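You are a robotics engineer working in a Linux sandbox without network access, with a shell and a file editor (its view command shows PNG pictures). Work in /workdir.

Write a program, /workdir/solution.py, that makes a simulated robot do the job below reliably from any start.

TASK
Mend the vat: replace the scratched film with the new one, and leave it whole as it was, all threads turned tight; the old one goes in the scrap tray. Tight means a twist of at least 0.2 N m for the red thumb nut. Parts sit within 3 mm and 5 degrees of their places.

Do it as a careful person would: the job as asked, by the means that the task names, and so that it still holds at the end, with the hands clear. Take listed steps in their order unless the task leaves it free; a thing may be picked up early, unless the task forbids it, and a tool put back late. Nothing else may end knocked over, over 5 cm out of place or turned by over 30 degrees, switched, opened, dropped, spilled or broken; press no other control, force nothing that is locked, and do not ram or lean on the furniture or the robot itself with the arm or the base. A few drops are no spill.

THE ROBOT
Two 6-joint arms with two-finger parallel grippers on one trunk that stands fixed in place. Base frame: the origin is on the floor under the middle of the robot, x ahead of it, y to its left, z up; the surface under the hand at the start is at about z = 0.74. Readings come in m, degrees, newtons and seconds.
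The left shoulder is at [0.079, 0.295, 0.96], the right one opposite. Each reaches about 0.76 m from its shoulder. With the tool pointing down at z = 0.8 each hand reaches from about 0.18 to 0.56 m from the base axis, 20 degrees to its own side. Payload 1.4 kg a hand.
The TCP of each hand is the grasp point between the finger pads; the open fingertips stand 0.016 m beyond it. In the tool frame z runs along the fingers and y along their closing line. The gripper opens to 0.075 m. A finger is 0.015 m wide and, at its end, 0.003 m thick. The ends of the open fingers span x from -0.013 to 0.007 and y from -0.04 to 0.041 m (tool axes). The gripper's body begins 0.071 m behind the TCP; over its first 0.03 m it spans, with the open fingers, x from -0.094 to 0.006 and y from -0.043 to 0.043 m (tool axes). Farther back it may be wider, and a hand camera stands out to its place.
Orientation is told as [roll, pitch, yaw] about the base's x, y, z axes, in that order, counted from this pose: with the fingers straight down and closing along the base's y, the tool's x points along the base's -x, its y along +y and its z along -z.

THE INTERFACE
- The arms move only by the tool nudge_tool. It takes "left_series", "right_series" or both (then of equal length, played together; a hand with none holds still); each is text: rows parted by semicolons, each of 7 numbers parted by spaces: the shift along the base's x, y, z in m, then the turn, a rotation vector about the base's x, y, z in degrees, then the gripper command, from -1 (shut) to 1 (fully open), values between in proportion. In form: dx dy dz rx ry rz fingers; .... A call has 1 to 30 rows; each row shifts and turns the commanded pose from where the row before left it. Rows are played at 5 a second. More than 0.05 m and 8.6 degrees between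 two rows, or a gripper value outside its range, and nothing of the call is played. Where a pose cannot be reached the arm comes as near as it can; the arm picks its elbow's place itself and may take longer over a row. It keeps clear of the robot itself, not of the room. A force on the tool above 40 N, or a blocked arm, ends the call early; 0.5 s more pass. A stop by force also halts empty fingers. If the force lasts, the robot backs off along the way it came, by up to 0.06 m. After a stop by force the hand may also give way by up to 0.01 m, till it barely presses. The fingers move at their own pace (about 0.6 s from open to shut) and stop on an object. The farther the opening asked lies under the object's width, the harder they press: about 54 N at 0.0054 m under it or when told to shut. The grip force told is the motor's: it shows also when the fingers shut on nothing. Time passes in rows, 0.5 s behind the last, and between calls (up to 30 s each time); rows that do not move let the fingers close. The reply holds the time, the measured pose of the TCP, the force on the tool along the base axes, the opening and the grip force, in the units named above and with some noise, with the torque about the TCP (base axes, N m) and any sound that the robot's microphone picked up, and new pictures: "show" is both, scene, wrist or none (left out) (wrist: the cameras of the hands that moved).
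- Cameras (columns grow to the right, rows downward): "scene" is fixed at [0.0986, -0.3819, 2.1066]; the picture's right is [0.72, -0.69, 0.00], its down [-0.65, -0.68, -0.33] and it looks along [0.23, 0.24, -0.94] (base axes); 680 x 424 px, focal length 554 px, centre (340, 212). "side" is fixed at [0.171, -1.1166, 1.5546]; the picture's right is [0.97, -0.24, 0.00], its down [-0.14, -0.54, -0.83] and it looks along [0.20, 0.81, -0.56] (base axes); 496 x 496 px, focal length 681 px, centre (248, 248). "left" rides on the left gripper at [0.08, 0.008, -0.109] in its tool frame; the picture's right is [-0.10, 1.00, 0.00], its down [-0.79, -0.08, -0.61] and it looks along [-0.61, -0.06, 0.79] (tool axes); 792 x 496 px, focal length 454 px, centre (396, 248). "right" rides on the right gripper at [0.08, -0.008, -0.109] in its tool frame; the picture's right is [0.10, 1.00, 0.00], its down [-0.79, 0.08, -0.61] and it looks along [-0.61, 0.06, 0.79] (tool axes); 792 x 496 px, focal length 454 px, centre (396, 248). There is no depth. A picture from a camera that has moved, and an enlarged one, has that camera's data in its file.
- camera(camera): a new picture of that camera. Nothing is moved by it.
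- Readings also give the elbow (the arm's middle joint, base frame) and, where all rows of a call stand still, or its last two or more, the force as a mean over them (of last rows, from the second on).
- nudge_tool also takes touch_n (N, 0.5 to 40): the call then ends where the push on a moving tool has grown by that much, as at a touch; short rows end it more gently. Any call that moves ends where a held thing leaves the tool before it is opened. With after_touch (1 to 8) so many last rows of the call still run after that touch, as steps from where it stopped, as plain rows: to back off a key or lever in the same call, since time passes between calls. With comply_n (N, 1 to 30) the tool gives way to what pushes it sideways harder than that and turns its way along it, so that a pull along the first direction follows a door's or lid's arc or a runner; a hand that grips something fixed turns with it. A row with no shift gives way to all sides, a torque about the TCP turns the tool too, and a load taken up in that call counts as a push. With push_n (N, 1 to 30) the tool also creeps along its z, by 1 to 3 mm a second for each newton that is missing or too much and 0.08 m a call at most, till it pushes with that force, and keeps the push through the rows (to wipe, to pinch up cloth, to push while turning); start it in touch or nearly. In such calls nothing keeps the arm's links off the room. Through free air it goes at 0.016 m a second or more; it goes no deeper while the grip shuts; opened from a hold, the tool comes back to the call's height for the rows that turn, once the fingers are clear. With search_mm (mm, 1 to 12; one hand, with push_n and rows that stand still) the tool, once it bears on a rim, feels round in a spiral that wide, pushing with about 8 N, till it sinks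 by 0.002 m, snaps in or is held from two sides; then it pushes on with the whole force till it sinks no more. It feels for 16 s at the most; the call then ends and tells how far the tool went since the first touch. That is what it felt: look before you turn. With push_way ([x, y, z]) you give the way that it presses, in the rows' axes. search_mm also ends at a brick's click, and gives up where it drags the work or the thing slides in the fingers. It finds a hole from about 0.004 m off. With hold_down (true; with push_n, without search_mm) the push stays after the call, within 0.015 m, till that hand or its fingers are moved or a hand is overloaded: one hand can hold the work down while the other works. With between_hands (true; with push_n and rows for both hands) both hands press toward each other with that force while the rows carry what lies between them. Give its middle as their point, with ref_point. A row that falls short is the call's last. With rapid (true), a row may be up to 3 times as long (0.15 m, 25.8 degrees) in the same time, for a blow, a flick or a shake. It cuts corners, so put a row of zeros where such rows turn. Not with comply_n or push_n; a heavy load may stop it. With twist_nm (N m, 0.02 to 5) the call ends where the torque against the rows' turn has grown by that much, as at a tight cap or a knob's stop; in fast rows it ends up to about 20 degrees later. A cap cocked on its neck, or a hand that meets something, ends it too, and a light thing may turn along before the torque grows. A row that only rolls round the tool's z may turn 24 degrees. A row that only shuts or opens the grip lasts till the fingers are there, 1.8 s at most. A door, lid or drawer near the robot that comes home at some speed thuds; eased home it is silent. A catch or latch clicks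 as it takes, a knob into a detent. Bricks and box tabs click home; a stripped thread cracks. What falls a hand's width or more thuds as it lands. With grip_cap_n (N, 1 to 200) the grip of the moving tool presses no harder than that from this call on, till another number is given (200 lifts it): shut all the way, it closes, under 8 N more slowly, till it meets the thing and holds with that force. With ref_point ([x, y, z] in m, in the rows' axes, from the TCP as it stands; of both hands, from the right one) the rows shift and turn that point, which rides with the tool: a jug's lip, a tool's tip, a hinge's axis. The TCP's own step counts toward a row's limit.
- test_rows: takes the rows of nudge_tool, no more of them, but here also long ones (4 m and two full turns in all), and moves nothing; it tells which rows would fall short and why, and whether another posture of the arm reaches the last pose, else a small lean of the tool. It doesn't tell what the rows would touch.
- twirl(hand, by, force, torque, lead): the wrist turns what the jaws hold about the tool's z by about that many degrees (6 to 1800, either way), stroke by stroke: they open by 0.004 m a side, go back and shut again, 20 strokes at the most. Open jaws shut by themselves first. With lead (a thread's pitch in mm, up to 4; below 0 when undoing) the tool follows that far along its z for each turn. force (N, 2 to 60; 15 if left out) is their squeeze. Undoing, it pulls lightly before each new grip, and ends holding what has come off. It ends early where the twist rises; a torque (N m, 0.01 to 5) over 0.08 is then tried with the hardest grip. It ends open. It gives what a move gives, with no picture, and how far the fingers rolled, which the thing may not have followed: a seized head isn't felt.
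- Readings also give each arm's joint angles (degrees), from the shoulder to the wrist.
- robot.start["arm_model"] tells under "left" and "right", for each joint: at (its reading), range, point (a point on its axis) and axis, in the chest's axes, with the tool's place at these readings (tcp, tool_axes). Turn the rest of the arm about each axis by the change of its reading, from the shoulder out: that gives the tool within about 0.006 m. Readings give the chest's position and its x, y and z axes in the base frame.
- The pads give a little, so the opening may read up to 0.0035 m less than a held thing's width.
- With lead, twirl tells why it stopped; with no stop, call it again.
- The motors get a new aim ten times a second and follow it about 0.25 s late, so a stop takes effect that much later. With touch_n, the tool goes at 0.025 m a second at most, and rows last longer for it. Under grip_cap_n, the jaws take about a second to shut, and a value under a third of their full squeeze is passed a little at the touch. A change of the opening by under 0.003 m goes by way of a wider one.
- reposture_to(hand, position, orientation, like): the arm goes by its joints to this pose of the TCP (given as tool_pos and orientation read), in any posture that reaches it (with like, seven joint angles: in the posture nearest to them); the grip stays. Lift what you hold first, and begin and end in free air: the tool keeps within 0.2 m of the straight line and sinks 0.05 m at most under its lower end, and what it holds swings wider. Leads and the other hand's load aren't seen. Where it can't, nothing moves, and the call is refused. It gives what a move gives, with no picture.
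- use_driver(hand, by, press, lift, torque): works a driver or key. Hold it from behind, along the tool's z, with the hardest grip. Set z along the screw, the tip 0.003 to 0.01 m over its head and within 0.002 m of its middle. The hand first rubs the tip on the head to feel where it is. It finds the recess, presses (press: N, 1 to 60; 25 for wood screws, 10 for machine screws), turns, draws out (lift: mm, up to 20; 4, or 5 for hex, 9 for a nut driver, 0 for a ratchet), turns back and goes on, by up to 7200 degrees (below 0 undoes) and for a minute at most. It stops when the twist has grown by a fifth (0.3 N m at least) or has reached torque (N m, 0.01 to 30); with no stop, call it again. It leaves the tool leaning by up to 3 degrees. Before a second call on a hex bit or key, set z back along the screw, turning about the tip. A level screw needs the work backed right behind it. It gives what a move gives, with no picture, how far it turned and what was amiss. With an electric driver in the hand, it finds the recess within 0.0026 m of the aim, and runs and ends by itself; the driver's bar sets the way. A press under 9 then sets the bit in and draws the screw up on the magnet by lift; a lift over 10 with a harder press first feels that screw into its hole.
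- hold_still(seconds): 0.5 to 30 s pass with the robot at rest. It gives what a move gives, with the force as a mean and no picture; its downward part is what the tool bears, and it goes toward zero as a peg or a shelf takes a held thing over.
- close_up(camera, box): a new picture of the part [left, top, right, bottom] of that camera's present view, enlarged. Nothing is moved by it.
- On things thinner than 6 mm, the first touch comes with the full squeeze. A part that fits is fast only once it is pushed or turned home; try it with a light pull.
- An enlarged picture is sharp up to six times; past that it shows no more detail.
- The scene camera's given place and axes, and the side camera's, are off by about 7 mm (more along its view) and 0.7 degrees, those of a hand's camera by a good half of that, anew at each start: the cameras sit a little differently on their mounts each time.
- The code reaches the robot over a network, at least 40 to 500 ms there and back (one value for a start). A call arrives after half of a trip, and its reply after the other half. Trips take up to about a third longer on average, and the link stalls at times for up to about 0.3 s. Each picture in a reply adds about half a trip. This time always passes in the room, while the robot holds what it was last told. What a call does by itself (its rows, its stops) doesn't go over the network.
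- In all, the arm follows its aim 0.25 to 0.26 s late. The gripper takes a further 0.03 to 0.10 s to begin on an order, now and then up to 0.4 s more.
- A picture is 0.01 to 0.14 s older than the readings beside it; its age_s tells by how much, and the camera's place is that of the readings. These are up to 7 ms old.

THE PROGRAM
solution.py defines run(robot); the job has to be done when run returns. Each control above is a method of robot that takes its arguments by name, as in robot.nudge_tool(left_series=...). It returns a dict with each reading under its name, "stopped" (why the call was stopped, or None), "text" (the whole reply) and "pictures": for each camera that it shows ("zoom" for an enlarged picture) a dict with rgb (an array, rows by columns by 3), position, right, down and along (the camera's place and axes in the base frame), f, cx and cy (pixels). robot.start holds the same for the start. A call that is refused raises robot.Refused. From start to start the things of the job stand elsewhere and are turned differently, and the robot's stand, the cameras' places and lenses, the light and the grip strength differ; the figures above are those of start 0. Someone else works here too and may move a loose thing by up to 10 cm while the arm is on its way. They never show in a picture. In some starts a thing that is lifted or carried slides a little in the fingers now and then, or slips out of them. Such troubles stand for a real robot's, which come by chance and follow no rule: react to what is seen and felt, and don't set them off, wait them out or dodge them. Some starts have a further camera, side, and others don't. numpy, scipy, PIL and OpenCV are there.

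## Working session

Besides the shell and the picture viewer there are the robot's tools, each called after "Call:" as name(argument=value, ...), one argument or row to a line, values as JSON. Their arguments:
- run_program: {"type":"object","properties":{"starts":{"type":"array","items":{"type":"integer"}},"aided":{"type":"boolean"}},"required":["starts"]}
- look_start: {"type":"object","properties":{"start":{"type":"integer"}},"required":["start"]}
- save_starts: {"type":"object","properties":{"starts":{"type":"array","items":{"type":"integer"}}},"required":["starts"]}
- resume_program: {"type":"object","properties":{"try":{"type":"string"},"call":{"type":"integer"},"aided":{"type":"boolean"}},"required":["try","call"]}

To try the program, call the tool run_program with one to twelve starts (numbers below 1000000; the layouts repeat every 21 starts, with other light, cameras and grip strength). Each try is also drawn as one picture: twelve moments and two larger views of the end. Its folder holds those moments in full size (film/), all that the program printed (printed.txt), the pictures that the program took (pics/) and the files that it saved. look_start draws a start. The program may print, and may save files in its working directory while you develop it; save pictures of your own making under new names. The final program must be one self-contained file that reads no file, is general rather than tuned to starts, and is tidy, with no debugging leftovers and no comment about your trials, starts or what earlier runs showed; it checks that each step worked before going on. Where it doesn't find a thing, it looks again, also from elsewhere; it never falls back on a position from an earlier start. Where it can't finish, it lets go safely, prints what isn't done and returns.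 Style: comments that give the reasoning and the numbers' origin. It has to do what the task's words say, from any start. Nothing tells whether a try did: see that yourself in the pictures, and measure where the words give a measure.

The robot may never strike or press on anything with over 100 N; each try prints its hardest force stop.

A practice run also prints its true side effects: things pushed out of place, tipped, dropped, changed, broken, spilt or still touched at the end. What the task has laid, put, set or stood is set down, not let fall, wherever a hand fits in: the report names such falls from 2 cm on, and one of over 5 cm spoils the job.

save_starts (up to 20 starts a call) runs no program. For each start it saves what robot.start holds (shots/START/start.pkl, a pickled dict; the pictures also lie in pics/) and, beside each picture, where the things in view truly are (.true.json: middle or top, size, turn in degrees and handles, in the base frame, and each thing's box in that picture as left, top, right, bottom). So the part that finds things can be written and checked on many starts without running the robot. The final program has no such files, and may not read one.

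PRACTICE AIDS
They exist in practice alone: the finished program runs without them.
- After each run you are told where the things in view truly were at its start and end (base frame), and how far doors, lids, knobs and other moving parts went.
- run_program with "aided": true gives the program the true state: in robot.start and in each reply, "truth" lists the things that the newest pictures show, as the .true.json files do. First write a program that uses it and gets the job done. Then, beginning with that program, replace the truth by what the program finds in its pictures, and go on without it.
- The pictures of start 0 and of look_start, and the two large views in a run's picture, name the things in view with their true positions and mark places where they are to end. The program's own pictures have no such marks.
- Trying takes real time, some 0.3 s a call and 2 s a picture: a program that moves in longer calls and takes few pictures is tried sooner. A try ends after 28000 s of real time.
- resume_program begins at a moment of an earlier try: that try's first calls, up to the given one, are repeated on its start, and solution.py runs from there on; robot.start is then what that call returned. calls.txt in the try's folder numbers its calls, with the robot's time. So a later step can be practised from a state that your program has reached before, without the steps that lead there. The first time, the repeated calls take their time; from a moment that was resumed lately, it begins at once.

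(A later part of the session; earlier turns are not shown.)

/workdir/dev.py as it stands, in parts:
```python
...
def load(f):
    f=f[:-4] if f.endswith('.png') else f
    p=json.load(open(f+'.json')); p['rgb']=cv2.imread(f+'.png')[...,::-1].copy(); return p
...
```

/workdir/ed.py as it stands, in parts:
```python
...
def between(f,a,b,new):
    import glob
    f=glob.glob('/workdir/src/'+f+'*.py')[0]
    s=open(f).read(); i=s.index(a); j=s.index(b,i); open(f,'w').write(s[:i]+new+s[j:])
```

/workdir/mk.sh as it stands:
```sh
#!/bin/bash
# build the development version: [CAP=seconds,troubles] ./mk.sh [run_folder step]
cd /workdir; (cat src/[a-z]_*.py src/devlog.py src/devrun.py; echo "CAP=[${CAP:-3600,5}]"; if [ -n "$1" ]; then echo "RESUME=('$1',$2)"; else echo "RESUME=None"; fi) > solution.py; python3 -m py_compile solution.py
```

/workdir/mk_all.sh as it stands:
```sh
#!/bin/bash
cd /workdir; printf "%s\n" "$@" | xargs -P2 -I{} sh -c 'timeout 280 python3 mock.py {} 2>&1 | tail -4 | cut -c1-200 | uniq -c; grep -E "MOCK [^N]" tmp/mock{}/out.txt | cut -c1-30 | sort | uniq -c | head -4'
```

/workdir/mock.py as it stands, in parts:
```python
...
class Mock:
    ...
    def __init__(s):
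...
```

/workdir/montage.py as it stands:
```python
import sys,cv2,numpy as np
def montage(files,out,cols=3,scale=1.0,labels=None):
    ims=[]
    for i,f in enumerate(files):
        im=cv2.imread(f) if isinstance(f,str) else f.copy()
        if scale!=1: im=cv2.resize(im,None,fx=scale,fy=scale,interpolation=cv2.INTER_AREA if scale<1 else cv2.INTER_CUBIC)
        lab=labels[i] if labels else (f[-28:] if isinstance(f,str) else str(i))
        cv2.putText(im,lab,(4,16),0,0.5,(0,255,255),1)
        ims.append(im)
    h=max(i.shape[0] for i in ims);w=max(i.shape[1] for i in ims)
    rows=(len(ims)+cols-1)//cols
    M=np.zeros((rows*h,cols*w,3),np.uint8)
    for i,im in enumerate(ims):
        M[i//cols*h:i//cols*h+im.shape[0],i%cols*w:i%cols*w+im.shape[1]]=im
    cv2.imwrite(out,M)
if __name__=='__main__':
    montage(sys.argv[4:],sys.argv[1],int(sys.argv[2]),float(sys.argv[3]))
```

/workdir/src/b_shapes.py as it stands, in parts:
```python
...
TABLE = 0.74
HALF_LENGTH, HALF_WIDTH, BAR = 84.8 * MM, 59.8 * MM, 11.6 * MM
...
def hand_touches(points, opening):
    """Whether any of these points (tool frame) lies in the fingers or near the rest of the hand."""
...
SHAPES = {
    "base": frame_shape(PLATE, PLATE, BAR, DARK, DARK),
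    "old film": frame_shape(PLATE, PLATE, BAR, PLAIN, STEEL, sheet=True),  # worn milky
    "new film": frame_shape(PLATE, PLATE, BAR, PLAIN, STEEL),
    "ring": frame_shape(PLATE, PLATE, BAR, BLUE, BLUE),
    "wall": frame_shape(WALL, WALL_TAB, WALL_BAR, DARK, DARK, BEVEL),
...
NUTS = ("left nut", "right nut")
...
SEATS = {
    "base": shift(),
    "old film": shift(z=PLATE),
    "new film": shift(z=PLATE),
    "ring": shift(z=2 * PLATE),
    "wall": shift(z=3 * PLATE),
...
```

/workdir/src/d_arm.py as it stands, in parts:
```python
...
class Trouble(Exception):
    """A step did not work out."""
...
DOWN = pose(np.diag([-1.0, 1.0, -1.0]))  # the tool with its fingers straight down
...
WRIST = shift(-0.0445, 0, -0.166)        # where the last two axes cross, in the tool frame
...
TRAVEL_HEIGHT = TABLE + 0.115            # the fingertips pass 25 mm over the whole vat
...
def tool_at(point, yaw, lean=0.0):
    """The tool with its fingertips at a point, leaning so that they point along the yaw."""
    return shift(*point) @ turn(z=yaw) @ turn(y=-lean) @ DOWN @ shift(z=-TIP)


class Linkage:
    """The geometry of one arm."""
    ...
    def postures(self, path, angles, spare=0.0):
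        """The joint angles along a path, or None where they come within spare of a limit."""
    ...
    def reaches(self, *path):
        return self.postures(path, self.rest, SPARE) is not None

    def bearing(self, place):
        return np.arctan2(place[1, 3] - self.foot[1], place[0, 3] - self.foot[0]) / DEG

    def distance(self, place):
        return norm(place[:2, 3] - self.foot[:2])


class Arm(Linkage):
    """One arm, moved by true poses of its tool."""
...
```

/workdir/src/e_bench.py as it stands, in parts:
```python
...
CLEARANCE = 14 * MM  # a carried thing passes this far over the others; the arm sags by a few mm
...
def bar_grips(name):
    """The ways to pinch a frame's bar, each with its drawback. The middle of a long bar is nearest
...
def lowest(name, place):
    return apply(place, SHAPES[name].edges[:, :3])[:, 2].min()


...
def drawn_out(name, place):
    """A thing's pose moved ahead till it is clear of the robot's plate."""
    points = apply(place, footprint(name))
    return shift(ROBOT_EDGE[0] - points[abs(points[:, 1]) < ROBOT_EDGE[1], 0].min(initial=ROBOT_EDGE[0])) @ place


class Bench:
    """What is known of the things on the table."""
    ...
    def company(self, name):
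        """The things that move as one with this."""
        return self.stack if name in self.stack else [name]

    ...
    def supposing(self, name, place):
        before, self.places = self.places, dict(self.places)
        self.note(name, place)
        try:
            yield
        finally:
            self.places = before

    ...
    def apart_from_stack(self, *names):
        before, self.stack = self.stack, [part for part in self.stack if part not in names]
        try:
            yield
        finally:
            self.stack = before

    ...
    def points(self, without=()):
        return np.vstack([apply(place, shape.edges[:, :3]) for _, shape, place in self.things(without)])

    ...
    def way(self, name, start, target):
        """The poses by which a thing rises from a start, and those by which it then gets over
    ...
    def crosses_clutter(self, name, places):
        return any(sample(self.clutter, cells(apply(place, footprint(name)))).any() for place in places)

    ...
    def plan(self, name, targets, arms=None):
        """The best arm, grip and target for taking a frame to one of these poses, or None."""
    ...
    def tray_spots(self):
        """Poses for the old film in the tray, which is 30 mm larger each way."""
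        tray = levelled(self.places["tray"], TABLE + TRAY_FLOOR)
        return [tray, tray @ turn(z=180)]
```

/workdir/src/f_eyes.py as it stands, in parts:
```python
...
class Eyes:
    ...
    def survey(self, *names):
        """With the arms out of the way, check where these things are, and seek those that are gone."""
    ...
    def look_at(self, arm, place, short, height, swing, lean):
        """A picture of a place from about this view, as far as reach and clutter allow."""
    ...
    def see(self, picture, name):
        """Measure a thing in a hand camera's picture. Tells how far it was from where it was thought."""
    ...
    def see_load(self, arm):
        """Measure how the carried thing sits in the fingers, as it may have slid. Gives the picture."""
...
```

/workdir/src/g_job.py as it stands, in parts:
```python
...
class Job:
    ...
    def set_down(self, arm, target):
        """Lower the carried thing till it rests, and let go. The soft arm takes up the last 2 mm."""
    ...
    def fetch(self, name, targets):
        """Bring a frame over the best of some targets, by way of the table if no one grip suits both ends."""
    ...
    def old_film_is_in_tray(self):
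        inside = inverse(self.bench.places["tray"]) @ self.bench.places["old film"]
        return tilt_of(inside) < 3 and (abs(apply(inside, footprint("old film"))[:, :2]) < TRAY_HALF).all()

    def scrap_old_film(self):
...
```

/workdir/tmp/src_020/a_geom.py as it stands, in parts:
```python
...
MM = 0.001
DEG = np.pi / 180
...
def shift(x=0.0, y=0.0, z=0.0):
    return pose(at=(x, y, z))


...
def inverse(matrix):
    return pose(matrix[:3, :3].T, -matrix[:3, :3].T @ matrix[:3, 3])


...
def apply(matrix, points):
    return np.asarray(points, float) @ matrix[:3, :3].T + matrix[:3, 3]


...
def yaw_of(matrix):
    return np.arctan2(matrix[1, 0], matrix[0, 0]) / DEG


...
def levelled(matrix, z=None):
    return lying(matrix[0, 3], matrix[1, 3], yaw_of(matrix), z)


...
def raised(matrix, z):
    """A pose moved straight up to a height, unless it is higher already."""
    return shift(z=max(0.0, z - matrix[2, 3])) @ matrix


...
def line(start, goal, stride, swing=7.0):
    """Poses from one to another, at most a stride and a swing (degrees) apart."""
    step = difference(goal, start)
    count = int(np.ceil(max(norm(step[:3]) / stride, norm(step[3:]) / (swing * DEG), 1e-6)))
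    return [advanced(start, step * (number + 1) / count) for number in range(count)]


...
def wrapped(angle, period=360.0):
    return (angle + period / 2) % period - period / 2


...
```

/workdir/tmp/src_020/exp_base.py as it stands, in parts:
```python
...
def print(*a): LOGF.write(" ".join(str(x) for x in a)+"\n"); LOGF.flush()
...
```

```bash
cd /workdir; cat mock.py; cat ed.py
```

```text
import sys,os,glob,json,pickle,time,traceback
S=int(sys.argv[1]); os.makedirs(f'/workdir/tmp/mock{S}',exist_ok=True); os.chdir(f'/workdir/tmp/mock{S}')
for f in sorted(glob.glob('/workdir/src/[a-z]_*.py'))+['/workdir/src/devlog.py']: exec(compile(open(f).read(),f,'exec'))
cv2.setNumThreads(1)
if not os.environ.get('SNAP'): snap=lambda *a:None; _pack=lambda r:{}
rng=np.random.default_rng(S)
def load(f):
    p=json.load(open(f+'.json')); p['rgb']=cv2.imread(f+'.png')[...,::-1].copy(); return p
def truth(st):
    t=json.load(open(f'/workdir/shots/{st%21}/pics/000_scene.true.json'))['things']
    n=sorted([np.array(x['centre']) for x in t if x['name']=='red thumb nut'],key=lambda p:-p[1]); c=(n[0]+n[1])/2
    f=[x for x in t if x['name']=='new film'][0]; tr=[x for x in t if x['name']=='scrap tray' and 'top' in x][0]
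    O=lying(c[0],c[1],np.degrees(np.arctan2(*(n[1]-n[0])[1::-1])))
    return {**{k:O@v for k,v in SEATS.items()},'new film':lying(*f['centre'][:2],f['yaw']),'tray':lying(*tr['top'][:2],tr['yaw'])}
LEAF=None
for _d in sorted(glob.glob('/workdir/runs/0[12]*_start*/log.pkl'))[::-1]:
    if int(_d.split('start')[1].split('/')[0])%21==S%21 and LEAF is None and _d.split('/')[3][:3] in('019','020'):
        _f=open(_d,'rb')
        for _i in range(30):
            try: _r=pickle.load(_f)
            except EOFError: break
            for _t in (_r[3] if _i else _r).get('truth',[]):
                if 'leaflet' in _t['name']: LEAF=apply(lying(*_t['centre'][:2],_t['yaw']),[(x,-.0965-.015+.134*u,.265*u) for x in np.linspace(-.225,.225,60) for u in np.linspace(0,1,40)])
COL=np.array([(150,128,90),(40,38,36),(30,70,150),(170,35,28),(205,205,200),(60,60,60),(0,0,0),(0,0,0)],float)
class Mock:
    class Refused(Exception): pass
    def __init__(s):
        s.start=pickle.load(open(f'/workdir/shots/{S%21}/start.pkl','rb')); s.P=truth(S); s.t=0; s.tests=0
        runs={int(d.split('start')[1])%21:d for d in glob.glob('/workdir/runs/01[78]_start*')}
        like=S%21 if S%21 in runs else {12:9,14:9,15:9,19:9,16:2,18:3,20:8}[S%21]
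        s.cam=load(runs[like]+'/pics/004_scene'); v=Picture(s.cam)
        m=cv2.dilate(v.draw([(SHAPES[k],p) for k,p in truth(like).items()]),np.ones((27,27)))>0
        m&=cv2.dilate((cv2.morphologyEx(v.wood.astype('uint8'),cv2.MORPH_OPEN,np.ones((5,5)))),np.ones((1,1)))==0
        n,lab,st,_=cv2.connectedComponentsWithStats(cv2.morphologyEx(v.wood.astype('uint8'),cv2.MORPH_OPEN,np.ones((9,9))))
        hull=cv2.fillConvexPoly(np.zeros(m.shape,'uint8'),cv2.convexHull(cv2.findNonZero((lab==1+st[1:,4].argmax()).astype('uint8'))),1)>0
        s.woodc=np.median(s.cam['rgb'][v.wood],0); s.cam['rgb'][(cv2.dilate(m.astype('uint8'),np.ones((5,5)))>0)&hull]=s.woodc
        s.A={}
        for side in('left','right'):
            a=Linkage(s.start,side); sc=ERROR_SCATTER.copy(); sc[12:14]=.003; a.errors=USUAL_ERRORS+sc*rng.normal(size=21)*.7
            a.q=a.rest.copy(); a.aim=a.tool.copy(); a.o=.075; a.held=None; a.mount=inverse(a.tool)@Picture(s.start['pictures'][side]).place; a.tz=0; s.A[side]=a
        s.und={k:0. for k in NUTS}; s.on=['base','old film','ring','wall']
        s.start={**s.start,'pictures':{k:s.pic(k) for k in('scene','left','right')}}
    def T(s,a): return a.actual(a.q)[0]
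    def pic(s,name,box=None):
        if name=='scene':
            d=dict(s.cam); bg=d['rgb'].astype(float); place=from_axes(d['right'],d['down'],d['along'],d['position'])
            if box:
                k=min(680/(box[2]-box[0]),424/(box[3]-box[1])); x0=(box[0]+box[2])/2-340/k; y0=(box[1]+box[3])/2-212/k
                bg=cv2.warpAffine(bg,np.array([[k,0,-k*x0],[0,k,-k*y0]]),(680,424)); d.update(f=d['f']*k,cx=(d['cx']-x0)*k,cy=(d['cy']-y0)*k)
        else:
            a=s.A[name]; place=s.T(a)@a.mount; t=a.as_read(a.q)[0]@a.mount; bg=np.zeros((496,792,3))+COL[0]
            d=dict(f=454,cx=396,cy=248,right=t[:3,0],down=t[:3,1],along=t[:3,2],position=t[:3,3])
        c=Camera(place,d['f'],(d['cx']-.5,d['cy']-.5),bg.shape[1::-1])
        sc=[(SHAPES[k],p) for k,p in sorted(s.P.items(),key=lambda x:0 if x[0]=='tray' else x[1][2,3])]+[(hand_shape(a.o),s.T(a)) for a in s.A.values()]
        L=c.draw(sc,2)%8; im=cv2.resize(bg.astype('uint8'),None,fx=2,fy=2); im[L>0]=COL[L[L>0]]
        d['rgb']=cv2.resize(im,None,fx=.5,fy=.5,interpolation=cv2.INTER_AREA); return d
    def reply(s,stopped=None):
        r={'stopped':stopped,'text':'','t':round(s.t,1)}
        for k,a in s.A.items():
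            T=a.as_read(a.q)[0]
            r.update({k+'_tool_pos':T[:3,3],k+'_orientation':Rotation.from_matrix((T@DOWN)[:3,:3]).as_euler('xyz',degrees=True),k+'_joint angles':np.insert(a.q/DEG,2,0),k+'_opening':round(a.o,4),k+'_ft_torque':[0,0,a.tz],k+'_wrist_force':[0,0,0]})
        return r
    def camera(s,camera): s.t+=.3; return {'pictures':{camera:s.pic(camera)}}
    def close_up(s,camera,box): return {'pictures':{'zoom':s.pic(camera,box)}}
    def hold_still(s,seconds): s.t+=seconds+.7; return s.reply()
    def reposture_to(s,hand,position,orientation,like): s.t+=1; return s.reply()
    def blocked(s,a,T):
        pts=np.vstack([box_corners((-.094,-.045,-.16),(.01,.045,-.06)),box_corners((.05,-.025,-.14),(.1,.025,-.095)),[(0,0,0)]]); p=apply(T,pts)
        if ((p[:,0]<.125)&(abs(p[:,1])<.42)&(p[:,2]<.93)).any(): return 'body'
        for b in s.A.values():
            if b is not a and norm(p[:,None]-apply(b.as_read(b.q)[0],pts),axis=2).min()<.035: return 'other arm'
    def test_rows(s,**k):
        s.tests+=1
        (key,txt),=k.items(); side=key[:-7]; a=s.A[side]; T=a.aim; assert txt.count(';')<30
        for row in txt.split(';'):
            v=np.array(row.split(),float); T=advanced(T,np.r_[v[:3],v[3:6]*DEG])
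            if s.blocked(a,T): return {side+' hand would fall short':s.blocked(a,T)}
        return {}
    def nudge_tool(s,rapid=False,twist_nm=None,grip_cap_n=None,touch_n=None,**k):
        (key,txt),=k.items(); a=s.A[key[:-7]]; s.t+=.7; assert txt.count(';')<30
        for row in txt.split(';'):
            v=np.array(row.split(),float); s.t+=.2; assert norm(v[:3])<=.05*(1+2*rapid) and norm(v[3:6])<=8.6*(1+2*rapid) and abs(v[6])<=1
            a.aim=advanced(a.aim,np.r_[v[:3],v[3:6]*DEG]); c=a.solve(a.aim,a.q,a.as_read); T0=s.T(a)
            if s.blocked(a,a.aim): log('MOCK BLOCKED',s.blocked(a,a.aim))
            if a.held and not a.fixed: c=c-(6.7 if s.whole(a.held) else WEIGHTS[a.held])*a.levers(c,a.load[:3,3])/STIFFNESS
            q=np.clip(a.q,c-FRICTION_LAG,c+FRICTION_LAG); a.q=q+(abs(q-a.q)>1e-4)*rng.normal(size=6)*.05*DEG
            s.physics(a,T0,min(.075,.038*(v[6]+1)))
            if twist_nm and a.tz>twist_nm: a.aim=a.as_read(a.q)[0]; return s.reply('the torque grew')
        return s.reply()
    def physics(s,a,T0,want):
        T=s.T(a); a.tz=0; B=s.P['base']
        if LEAF is not None and hand_touches(apply(inverse(T),LEAF),a.o): log('MOCK LEAFLET')
        if a.held and want>a.o:
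            n=a.held; a.held=None
            if n not in NUTS or s.und[n] is None:
                z=s.floor(n,s.P[n]) if not (n=='wall' and a.fixed) else s.P[n][2,3]
                if s.P[n][2,3]-z>.004: log('MOCK DROP',n,s.P[n][2,3]-z)
                s.put(n,levelled(s.P[n],z))
                if n not in NUTS and n not in s.on and apart(s.P[n],B)<.003: s.on.append(n)
        if not a.held:
            if want<a.o:
                for n in sorted(s.P,key=lambda n:n!='wall'):
                    p=apply(inverse(T)@s.P[n],SHAPES[n].edges[:,:3]); p=p[(abs(p[:,0]+2)<.0)|((p[:,0]>-.012)&(p[:,0]<.007)&(p[:,2]<.014)&(p[:,2]>-.01)&(abs(p[:,1])<a.o/2))]
                    if len(p) and want<.005:
                        w=np.ptp(p[:,1]); a.held=n; a.o=max(w,.0097); a.fixed=n=='wall' and w>.02
                        a.load=shift(y=-(p[:,1].max()+p[:,1].min())/2)@inverse(T)@s.P[n]; break
            if not a.held: a.o=want
        for n in s.P:
            if n!=a.held and not (a.held and a.fixed) and hand_touches(apply(inverse(T@shift(z=-.002))@s.P[n],SHAPES[n].edges[:,:3]),a.o+.002): log('MOCK NEAR',n)
        n=a.held
        if not n or a.fixed: return
        P=T@a.load; up=0
        if n in NUTS:
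            d=wrapped(yaw_of(T@DOWN)-yaw_of(T0@DOWN))/360; seat=B@SEATS[n]
            if s.und[n] is None and apart(P,seat)<.002 and P[2,3]<seat[2,3]+.0065 and d<-.005: s.und[n]=6.
            if s.und[n] is not None and s.und[n]>6.1 and P[2,3]>seat[2,3]+.0095: s.und[n]=None
            if s.und[n] is not None:
                u=s.und[n]+d; a.tz=.6 if u<.002 and d<.002 else .25 if u<.05 and d<0 else 0; s.und[n]=u=min(max(u,0),6.5); s.P[n]=seat@shift(z=u*.001)
                up=s.P[n][2,3]-P[2,3]
                if u>6.1: up=max(up,0)
                if apart(P,seat)>.004: log('MOCK OFFAXIS',apart(P,seat))
                a.q=a.solve(shift(z=up)@T,a.q,a.actual); return
        if n in s.on and not s.whole(n) and P[2,3]>B[2,3]+STUD_TOP-(.02 if n=='wall' else 0): s.on.remove(n)
        if n in s.on and not s.whole(n):
            e=difference(B,P)*(1,1,0,0,0,1); P=advanced(P,e)
            if norm(e[:2])>.005: log('MOCK DRAG',n,e*U6)
        P=raised(P,s.floor(n,P)); s.put(n,P); a.q=a.solve(P@inverse(a.load),a.q,a.actual)
    def whole(s,n): return n=='wall' and any(u is not None for u in s.und.values())
    def put(s,n,P):
        if s.whole(n):
            M=P@inverse(s.P[n])
            for k in s.on+[k for k in NUTS if s.und[k] is not None]: s.P[k]=M@s.P[k]
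        else: s.P[n]=P
    def floor(s,n,P):
        B=s.P['base']
        if s.whole(n): return TABLE+.03
        if n in s.on: return (B@SEATS[n])[2,3]
        if n in NUTS:
            d=apart(P,B@SEATS[n]); return TABLE+(.064 if d<.0015 or (d<.005 and s.P[n][2,3]<TABLE+.066) else .067 if d<.016 else 0)
        if apart(P,B)<.015:
            if max(apart(P@shift(x),B@shift(x)) for x in(-.102,.102))<.001 and P[2,3]<B[2,3]+STUD_TOP-(.02 if n=='wall' else 0): s.on.append(n); return s.floor(n,P)
            return B[2,3]+STUD_TOP-(.02 if n=='wall' else 0)
        if n=='ring' and apart(P,s.P['wall'])<.02: return TABLE+WALL
        return TABLE+(.004 if apart(P,s.P['tray'])<.015 else 0)
m=Mock(); home=m.P['base'].copy(); t0=time.time()
try: Job(Logged(m)).run()
except Exception: traceback.print_exc()
print(S,'t',round(m.t),'cpu',round(time.time()-t0),'tests',m.tests,m.on,m.und,'home',np.round(difference(m.P['base'],home)*U6)[[0,1,5]],'tray',round(apart(m.P['old film'],m.P['tray'])*1000))
def sub(f,a,b,n=1):
    import glob
    f=glob.glob('/workdir/src/'+f+'*.py')[0] if '/' not in f and '.' not in f else f
    s=open(f).read(); assert s.count(a)==n,(f,a,s.count(a)); open(f,'w').write(s.replace(a,b))
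def between(f,a,b,new):
    import glob
    f=glob.glob('/workdir/src/'+f+'*.py')[0]
    s=open(f).read(); i=s.index(a); j=s.index(b,i); open(f,'w').write(s[:i]+new+s[j:])
```

```bash
cd /workdir; cat dev.py | head -60; ls tmp/mock1 | head -30; grep -E "STEP|move vat|TROUBLE" tmp/mock1/out.txt | head -20; grep -E "^see .* base" tmp/mock1/out.txt | head -5
```

```text
import glob,json,pickle,time,sys,os
for _f in sorted(glob.glob('/workdir/src/[a-z]_*.py')): exec(compile(open(_f).read(),_f,'exec'))
from montage import montage
np.set_printoptions(precision=2,suppress=True,linewidth=170)
def load(f):
    f=f[:-4] if f.endswith('.png') else f
    p=json.load(open(f+'.json')); p['rgb']=cv2.imread(f+'.png')[...,::-1].copy(); return p
def overlay(pic,scene,group,place=None,K=2,im=None,col=(0,255,0),crop=False):
    if im is None: im=cv2.resize((255*(pic.colour[...,::-1]/255.)**.7).astype('uint8'),None,fx=K,fy=K,interpolation=cv2.INTER_CUBIC)
    if place is not None: scene=moved(scene,group,place)
    _,uv,_,lk,_=expected_edges(pic,scene,group)
    for u,l in zip(uv,lk): cv2.circle(im,tuple(np.round(((u+.5)*K-.5)*8).astype(int)),8,col if l[0]!=l[1] else (255,255,0),-1,cv2.LINE_AA,3)
    if crop and len(uv):
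        a=np.maximum(uv.min(0)*K-20,0).astype(int);b=(uv.max(0)*K+20).astype(int); im=im[a[1]:b[1],a[0]:b[0]]
    return im
def vat_scene(O):
    return [(SHAPES['base'],O),(SHAPES['old film'],O@shift(z=.01)),(SHAPES['ring'],O@shift(z=.02)),(SHAPES['wall'],O@shift(z=.03)),(NUT,O@shift(.102,0,.058)),(NUT,O@shift(-.102,0,.058))]
def truth(st):
    t=json.load(open(f'/workdir/shots/{st%21}/pics/000_scene.true.json'))['things']
    n=[np.array(x['centre']) for x in t if x['name']=='red thumb nut']; c=(n[0]+n[1])/2
    f=[x for x in t if x['name']=='new film'][0]; tr=[x for x in t if x['name']=='scrap tray' and 'top' in x][0]
    return {'base':lying(c[0],c[1],np.degrees(np.arctan2(*(n[1]-n[0])[1::-1]))),'new film':lying(*f['centre'][:2],f['yaw']),'tray':lying(*tr['top'][:2],tr['yaw'])}
MNT={'left':from_axes([-.0975,.99523,0],[-.7870,-.0771,-.61215],[-.6092,-.0597,.79075],[.08,.0079,-.109]),'right':from_axes([.0975,.99523,0],[-.7870,.0771,-.61215],[-.6092,.0597,.79075],[.08,-.0079,-.109])}
_cwd=os.getcwd(); os.chdir('/workdir/tmp'); exec(open('/workdir/src/devlog.py').read()); os.chdir(_cwd)
log=print
import functools as _ft
@_ft.lru_cache(4)
def _lg(run): 
    st,L=readlog(run); return {x[0]:x for x in L}
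def snapload(f):
    """picture, scene, group, fitted place of a snap"""
    f=f[:-4]+'.pkl'; run=f.split('/snap/')[0]; n=int(f.split('/snap/')[1][:4])
    place,sc,group,fit=pickle.load(open(f,'rb'))
    pic=Picture(list(_unpack(_lg(run)[n][3])['pictures'].values())[0]); pic.place=place
    def sh(s):
        if isinstance(s,str): return SHAPES[s]
        o=Shape(0); vars(o).update(s); return o
    return pic,[(sh(s),p) for s,p in sc],group,fit
def grid(ims,cols,w,h,out='/workdir/tmp/m.png',names=None):
    o=[]
    for i,im in enumerate(ims):
        k=min(w/im.shape[1],h/im.shape[0]); im=cv2.resize(im,None,fx=k,fy=k,interpolation=cv2.INTER_AREA if k<1 else cv2.INTER_CUBIC)[:h,:w]
        c=np.zeros((h,w,3),'uint8'); c[:im.shape[0],:im.shape[1]]=im
        if names: cv2.putText(c,names[i],(2,14),0,.5,(0,0,0),3); cv2.putText(c,names[i],(2,14),0,.5,(255,255,255))
        o.append(c)
    while len(o)%cols: o.append(np.zeros((h,w,3),'uint8'))
    cv2.imwrite(out,np.vstack([np.hstack(o[i:i+cols]) for i in range(0,len(o),cols)]))
def show(fs,cols=3,w=440,h=276):
    grid([cv2.imread(f) for f in fs],cols,w,h,names=[f.split('_start')[-1].replace('/snap/',' ').replace('/pics/',' ')[:-4] for f in fs])
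TN={'base':'vat bottom frame','new film':'new film','old film':'scratched film','ring':'sealing ring','wall':'vat wall'}
def tru(r,name):
    for x in r.get('truth',[]):
        if x['name']==TN[name] and 'centre' in x: return x
ck00.pkl
ck01.pkl
ck02.pkl
ck03.pkl
ck04.pkl
ck05.pkl
ck06.pkl
ck07.pkl
ck08.pkl
ck09.pkl
ck10.pkl
ck11.pkl
ck12.pkl
ck13.pkl
ck14.pkl
ck15.pkl
log.pkl
out.txt
== STEP 0 find the things call 0 t 0 real 0
== STEP 1 bring the vat in reach of both hands call 31 t 41.7 real 9
move vat left [435. -30.] -90.0
== STEP 2 measure the left arm call 51 t 67.0 real 12
== STEP 3 measure the right arm call 74 t 107.2 real 16
== STEP 4 find room for the wall call 95 t 139.8 real 20
== STEP 5 take off the left nut call 96 t 139.8 real 21
== STEP 6 take off the right nut call 166 t 288.5 real 26
== STEP 7 take off the wall call 236 t 440.5 real 30
== STEP 8 take off the sealing ring call 255 t 478.7 real 33
== STEP 9 put the old film in the tray call 274 t 515.9 real 37
TROUBLE put the old film in the tray no grip takes the old film to its place
TROUBLE put the old film in the tray no grip takes the old film to its place
TROUBLE put the old film in the tray no grip takes the old film to its place
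TROUBLE put the old film in the tray no grip takes the old film to its place
TROUBLE put the old film in the tray no grip takes the old film to its place
TROUBLE put the old film in the tray no grip takes the old film to its place
TROUBLE put the old film in the tray no grip takes the old film to its place
TROUBLE put the old film in the tray no grip takes the old film to its place
see 40 base 0.87 484 [-0.4 0.31 -0.19 -0.01 0.02 0.01]
see 51 base 0.85 380 [-16.69 12.52 0.19 -0. 0.01 0.23]
see 99 base 0.93 929 [ 0.19 -0.42 -0.09 -0.04 -0.03 -0. ]
see 106 base 0.94 1041 [-0.23 0.2 0.02 -0.01 -0. 0.01]
see 170 base 0.92 751 [ 0.06 0.06 0.1 -0.03 -0. -0.03]
```

```bash
cd /workdir; cat > tmp/why.py <<'E'
exec(open('/workdir/dev.py').read())
S=int(sys.argv[1]); ck=pickle.load(open(f'/workdir/tmp/mock{S}/ck{int(sys.argv[2]):02d}.pkl','rb'))
start=pickle.load(open(f'/workdir/shots/{S%21}/start.pkl','rb'))
arms=[]
for side,v in zip(('left','right'),ck['arms']):
    a=Arm.__new__(Arm); Linkage.__init__(a,start,side); a.side=side; vars(a).update(v); a.can_follow=lambda p:True; arms.append(a)
b=Bench(arms); vars(b).update(ck['bench'])
for k,p in b.places.items(): print(k,(p[:3,3]*1000).round(),round(yaw_of(p)))
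name='old film'
with b.apart_from_stack(name):
    print('plan',bool(b.plan(name,b.tray_spots())))
    for drop in (['left nut'],['right nut'],['wall'],['ring'],['wall','ring',*NUTS]):
        P=b.places; b.places={k:v for k,v in P.items() if k not in drop}
        print(drop,bool(b.plan(name,b.tray_spots()))); b.places=P
    B=b.places['base']
for dy in range(40,-41,-10):
    row=''
    for dx in range(-40,41,10):
        with b.supposing('base',shift(dx*MM,dy*MM)@B), b.apart_from_stack(name):
            pl=b.plan(name,b.tray_spots()); row+=' '+(pl[0].side[0] if pl else '.')
    print(dy,row)
E
python3 tmp/why.py 1 9 | head -40
```

```text
base [419. -18. 740.] -90
old film [419. -18. 750.] -90
ring [478. 225. 768.] -75
wall [478. 225. 740.] -75
left nut [300.  14. 740.] 10
right nut [ 450. -166.  740.] -41
tray [ 680. -128.  740.] -54
new film [249. 181. 740.] -34
plan False
['left nut'] False
['right nut'] False
['wall'] False
['ring'] False
['wall', 'ring', 'left nut', 'right nut'] False
40  r . . r r r r r r
30  r . . . r r r r r
20  r r . . r r r r r
10  r r . . r r r r r
0  r r r . . r r r r
-10  r r r . . r r r r
-20  r r r . . r r r r
-30  r r r r r r r . .
-40  r r r r r r . . .
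```

```bash
cd /workdir; cat >> tmp/why.py <<'E'
for dx in (0,10,-20):
  with b.supposing('base',shift(dx*MM)@B), b.apart_from_stack(name):
    st=b.places[name]; pts=b.points([name]); arm=arms[1]
    print('dx',dx)
    for t in b.tray_spots():
        rise,across=b.way(name,st,t); print(' clutter',b.crosses_clutter(name,across[1:]),len(across))
        for i,(d,g) in enumerate(bar_grips(name)):
            ends=[st@g,t@g]; stretch=max(arm.distance(e@WRIST) for e in ends); roll=max(abs(wrapped(yaw_of(e@DOWN)-arm.bearing(e@WRIST))) for e in ends)
            if stretch<.58 and roll<125:
                path=[p@g for p in [st,rise[-1],*across[::-3][::-1],t]]
                full=[raised(path[0],TRAVEL_HEIGHT),*path,raised(path[-1],TRAVEL_HEIGHT)]
                q=arm.postures(full,arm.rest)
                print('  ',i,round(d,2),round(stretch,3),round(roll),[int(hand_touches(apply(inverse(p),np.vstack([pts])),.0256)) for p in path],[int(hand_touches(apply(inverse(p),b.obstacles),.0256)) for p in path],arm.reaches(*full),None if q is None else (np.minimum(np.array(q)-arm.limits[0],arm.limits[1]-np.array(q)).min(0)/DEG).round())
E
python3 tmp/why.py 1 9 | tail -n +24 | head -60
```

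```text
dx 0
 clutter False 10
   13 4.25 0.556 51 [0, 0, 0, 0, 0, 0, 0] [0, 0, 0, 0, 0, 0, 0] False None
   14 4.85 0.515 55 [0, 0, 0, 0, 1, 0, 0] [0, 0, 0, 0, 0, 0, 0] True [116.  56.  38.  49.  52.  66.]
   15 0.0 0.578 108 [0, 0, 0, 0, 0, 0, 0] [0, 0, 0, 0, 0, 0, 0] False None
 clutter False 10
   0 0.0 0.578 120 [0, 0, 0, 0, 0, 0, 0] [0, 0, 0, 0, 0, 0, 0] False None
   7 1.5 0.575 72 [0, 0, 0, 0, 0, 0, 0] [0, 0, 0, 0, 0, 0, 0] False None
dx 10
 clutter False 10
   13 4.25 0.556 50 [0, 0, 0, 0, 0, 0, 0] [0, 0, 0, 0, 0, 0, 0] False None
   14 4.85 0.515 54 [0, 0, 0, 0, 0, 0, 0] [0, 0, 0, 0, 0, 0, 0] True [117.  56.  38.  49.  53.  67.]
   15 0.0 0.578 108 [0, 0, 0, 0, 0, 0, 0] [0, 0, 0, 0, 0, 0, 0] False None
 clutter False 10
   0 0.0 0.578 119 [0, 0, 0, 0, 0, 0, 0] [0, 0, 0, 0, 0, 0, 0] False None
   7 1.5 0.575 72 [0, 0, 0, 0, 0, 0, 0] [0, 0, 0, 0, 0, 0, 0] False None
dx -20
 clutter False 11
   13 4.25 0.556 53 [0, 0, 0, 0, 0, 0, 0] [0, 0, 0, 0, 0, 0, 0] False None
   14 4.85 0.515 57 [0, 0, 0, 0, 0, 0, 0] [0, 0, 0, 0, 0, 0, 0] True [113.  56.  38.  49.  51.  64.]
   15 0.0 0.578 108 [0, 0, 0, 0, 0, 0, 0] [0, 0, 0, 0, 0, 0, 0] False None
 clutter False 11
   0 0.0 0.578 121 [0, 0, 0, 0, 0, 0, 0] [0, 0, 0, 0, 0, 0, 0] False None
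   7 1.5 0.575 72 [0, 0, 0, 0, 0, 0, 0] [0, 0, 0, 0, 0, 0, 0] False None
```

```bash
cd /workdir; python3 - <<'E'
from ed import *
between('e_','    def way(self','    def crosses_clutter','''    def way(self, name, start, target):
        """The poses by which a thing rises from a start, and those by which it then gets over
        a target. It is carried no higher than needed, so that it would not fall far."""
        points = self.points(self.company(name))
        out = drawn_out(name, start)
        places, height = [drawn_out(name, place) for place in (out, *line(out, target, 0.03, 15))], 0.0
        for place in places:
            under = (abs(apply(inverse(levelled(place)), points)[:, :2]) < SHAPES[name].half + 0.025).all(1)
            below = place[2, 3] - lowest(name, place) + (SEATS[name][2, 3] if name in self.stack else 0)
            height = max(height, points[under, 2].max(initial=TABLE) + below + CLEARANCE)
        up, *across = (shift(z=height - place[2, 3]) @ place for place in places)
        return [shift(z=8 * MM) @ start, shift(z=8 * MM) @ out, raised(up, start[2, 3] + 8 * MM)], across

''')
between('g_','    def scrap_old_film','    def put_on','''    def scrap_old_film(self):
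        if self.old_film_is_in_tray():
            return
        self.eyes.survey("tray")
        tray = self.bench.places["tray"]
        with contextlib.suppress(Lost):  # the scene camera alone errs by up to 10 mm, which just does
            nearer = min(self.arms, key=lambda arm: arm.distance(tray))
            self.eyes.see(self.eyes.look_at(nearer, tray, 0.12, 0.16, 0, 10), "tray")
        arm, spot = self.fetch("old film", self.bench.tray_spots())
        self.eyes.see_load(arm)
        self.set_down(arm, spot)
        if not self.old_film_is_in_tray():
            raise Trouble("the old film does not lie flat in the tray")

''')
E
./mk_all.sh 1 8 14 5 10 13; for s in 1 8 14 5 10 13; do grep -E "^see .* tray" tmp/mock$s/out.txt; done; grep STEP tmp/mock8/out.txt | cut -c1-80
```

```text
      1 The vat is mended.
      1 1 t 1121 cpu 69 tests 43 ['base', 'new film', 'ring', 'wall'] {'left nut': np.float64(0.0), 'right nut': np.float64(5.28178482904688e-05)} home [-21.  10.   0.] tray 5
      1 The vat is mended.
      1 8 t 1239 cpu 72 tests 54 ['base', 'new film', 'ring', 'wall'] {'left nut': np.float64(0.0), 'right nut': np.float64(0.0)} home [-13.  -3.   0.] tray 1
      1 The vat is mended.
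      1 14 t 1084 cpu 65 tests 42 ['base', 'new film', 'ring', 'wall'] {'left nut': np.float64(4.473215387474422e-05), 'right nut': np.float64(0.0)} home [ 0. -0.  0.] tray 1
      1 The vat is mended.
      1 5 t 1113 cpu 66 tests 39 ['base', 'new film', 'ring', 'wall'] {'left nut': np.float64(0.0), 'right nut': np.float64(6.717454809701293e-05)} home [-16.  -4.  -0.] tray 5
      1 The vat is mended.
      1 10 t 1103 cpu 69 tests 45 ['base', 'new film', 'ring', 'wall'] {'left nut': np.float64(0.0), 'right nut': np.float64(0.0)} home [-7. 10. -0.] tray 5
      1 Could not put the old film in the tray this time: the fingers missed the old film.
      1 The vat is mended.
      1 13 t 1196 cpu 71 tests 47 ['base', 'new film', 'ring', 'wall'] {'left nut': np.float64(0.0), 'right nut': np.float64(1.750692888285875e-05)} home [-9. -3. -0.] tray 5
see 284 tray 0.85 248 [-0.14 -0.73 0.15 0.01 -0.02 0.08]
see 311 tray 0.87 289 [ 1.45 -1.08 0.16 -0.01 -0.02 0.18]
see 268 tray 0.87 289 [ 1.4 -0.03 -0.07 0.01 -0.02 0.13]
see 279 tray 0.9 279 [-0.05 -0.29 0.05 0. -0.01 -0.03]
see 279 tray 0.73 212 [ 0.63 0.61 0.19 0.02 -0.04 0.12]
see 288 tray 0.67 270 [ 1.78 0.74 0.25 0.01 -0.04 0.24]
see 318 tray 0.65 273 [ 1.76 0.73 0.24 0.01 -0.04 0.25]
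== STEP 0 find the things call 0 t 0 real 0
== STEP 1 bring the vat in reach of both hands call 31 t 43.5 real 10
== STEP 2 measure the left arm call 49 t 66.0 real 12
== STEP 3 measure the right arm call 71 t 104.9 real 16
== STEP 4 find room for the wall call 92 t 137.7 real 21
== STEP 5 take off the left nut call 93 t 137.7 real 22
== STEP 6 take off the right nut call 194 t 345.6 real 28
== STEP 7 take off the wall call 263 t 495.1 real 33
== STEP 8 take off the sealing ring call 282 t 534.1 real 37
== STEP 9 put the old film in the tray call 304 t 578.4 real 41
== STEP 10 put on the new film call 331 t 630.8 real 44
== STEP 11 put on the sealing ring call 360 t 678.9 real 47
== STEP 12 put on the wall call 390 t 733.2 real 50
== STEP 13 start the left nut call 415 t 779.8 real 54
== STEP 14 start the right nut call 439 t 824.7 real 56
== STEP 15 run the left nut down call 466 t 878.9 real 59
== STEP 16 screw the right nut tight call 531 t 1009.7 real 62
== STEP 17 screw the left nut tight call 588 t 1127.6 real 66
== STEP 18 put the vat back call 628 t 1196.3 real 69
== STEP 19 check the result call 647 t 1232.6 real 70
```

```bash
cd /workdir; grep -B6 -A3 TROUBLE tmp/mock13/out.txt | cut -c1-170 | head -30; grep undone tmp/mock8/out.txt | head -3 | cut -c1-100; grep "move vat" tmp/mock8/out.txt; grep -h "undone" runs/020_start29/out.txt | head -2 | cut -c1-80
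```

```text
MOCK NEAR old film
MOCK NEAR old film
MOCK NEAR old film
settle 6 [-1.22 0.45 -0.43 -0.06 0.06 0.16] trim [ 0.06 -0. 0. -0.03 -0.06 -0.01]
MOCK NEAR base
304 573.6 r took old film miss [-0.9 -3.1 -0.1 -0.4 1.1 0.2] F [0, 0, 0] tz 0 o 0.0179
TROUBLE put the old film in the tray the fingers missed the old film
MOCK NEAR old film
MOCK NEAR old film
MOCK NEAR old film
113 166.5 l undone 0.33 miss [-0.4 0.7 -0.3 0.1 0. 0.1] F [0, 0, 0] tz 0 o 0.0265
116 174.0 l undone 0.67 miss [-0.2 0.2 -0.6 0. 0. 0.1] F [0, 0, 0] tz 0 o 0.0265
120 182.5 l undone 1.00 miss [-0.6 0.8 -0.7 0.1 0.1 0. ] F [0, 0, 0] tz 0 o 0.0265
move vat left [435. 105.] -100.0
move vat left [490.33 100.48] -74.39885010734267
130 233.5 l undone 0.56 miss [-0.9 -2.1 -0.6 -0.5 0.3 -0.3] F [-1.2, -0.1, -0.2]
133 241.4 l undone 1.11 miss [-0.3 -1.1 -0.7 -0.2 0.2 -0.1] F [0.6, -0.3, 1.5] t
```

```bash
cd /workdir; python3 - <<'E'
from ed import *
between('e_','    for side, flip in itertools.product((1, -1), (1, -1)):','def lowest','''    for side, flip, lean in itertools.product((1, -1), (1, -1), (0, 15, 30, 25, 37)):
        z = shape.height - depth + 4 * MM * np.sin(lean * DEG)
        if lean % 15 == 0:
            yield lean / 20, tool_at((0, side * (HALF_WIDTH - shape.width / 2), z), 90 - 90 * flip, lean)
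        else:
            yield 3 + lean / 20, tool_at((side * (HALF_LENGTH - shape.width / 2), -flip * 0.03, z), 90 * flip, lean)


''')
between('e_','    for side, flip, lean in itertools','def lowest','''    for side, flip in itertools.product((1, -1), (1, -1)):
        long_bar = 0, (0, side * (HALF_WIDTH - shape.width / 2)), 90 - 90 * flip, (0, 15, 30)
        short_bar = 3, (side * (HALF_LENGTH - shape.width / 2), -flip * 30 * MM), 90 * flip, (25, 37)
        for drawback, spot, yaw, leans in (long_bar, short_bar):
            for lean in leans:
                z = shape.height - depth + 4 * MM * np.sin(lean * DEG)
                yield drawback + lean / 20, tool_at((*spot, z), yaw, lean)


''')
E
sed -n 22,40p src/e_bench.py; ./mk_all.sh 1 13 5 10 19 20;  CAP=4500,6 ./mk.sh
```

```text
def bar_grips(name):
    """The ways to pinch a frame's bar, each with its drawback. The middle of a long bar is nearest
    to the frame's weight; a short bar is taken beside the stud, leaning away from it."""
    shape = SHAPES[name]
    depth = 15 * MM if name == "wall" else 6.5 * MM
    for side, flip in itertools.product((1, -1), (1, -1)):
        long_bar = 0, (0, side * (HALF_WIDTH - shape.width / 2)), 90 - 90 * flip, (0, 15, 30)
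        short_bar = 3, (side * (HALF_LENGTH - shape.width / 2), -flip * 30 * MM), 90 * flip, (25, 37)
        for drawback, spot, yaw, leans in (long_bar, short_bar):
            for lean in leans:
                z = shape.height - depth + 4 * MM * np.sin(lean * DEG)
                yield drawback + lean / 20, tool_at((*spot, z), yaw, lean)


def lowest(name, place):
    return apply(place, SHAPES[name].edges[:, :3])[:, 2].min()


      1 The vat is mended.
      1 1 t 1118 cpu 67 tests 43 ['base', 'new film', 'ring', 'wall'] {'left nut': np.float64(0.0), 'right nut': np.float64(5.281900717382844e-05)} home [-21.  10.   0.] tray 5
      1 The vat is mended.
      1 13 t 1157 cpu 68 tests 45 ['base', 'new film', 'ring', 'wall'] {'left nut': np.float64(0.0), 'right nut': np.float64(0.0)} home [-9. -2.  0.] tray 4
      1 The vat is mended.
      1 5 t 1121 cpu 67 tests 39 ['base', 'new film', 'ring', 'wall'] {'left nut': np.float64(3.22469873986443e-05), 'right nut': np.float64(0.0)} home [-16.  -4.   0.] tray 4
      1 The vat is mended.
      1 10 t 1104 cpu 71 tests 39 ['base', 'new film', 'ring', 'wall'] {'left nut': np.float64(0.0), 'right nut': np.float64(0.00013932984958873679)} home [-7. 10. -0.] tray 4
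      1 The vat is mended.
      1 19 t 1120 cpu 67 tests 37 ['base', 'new film', 'ring', 'wall'] {'left nut': np.float64(0.0), 'right nut': np.float64(4.626325082889417e-05)} home [-17.   6.   0.] tray 1
      1 MOCK DRAG wall [ 6.4 -2.69 -0.
      1 MOCK OFFAXIS 0.004090466283503
      1 MOCK OFFAXIS 0.004099614464462
      1 The vat is mended.
      1 20 t 1114 cpu 68 tests 38 ['base', 'new film', 'ring', 'wall'] {'left nut': np.float64(0.0), 'right nut': np.float64(3.201491446386879e-05)} home [-17.   0.   0.] tray 2
      1 MOCK DRAG old film [ 4.01 4.38
```

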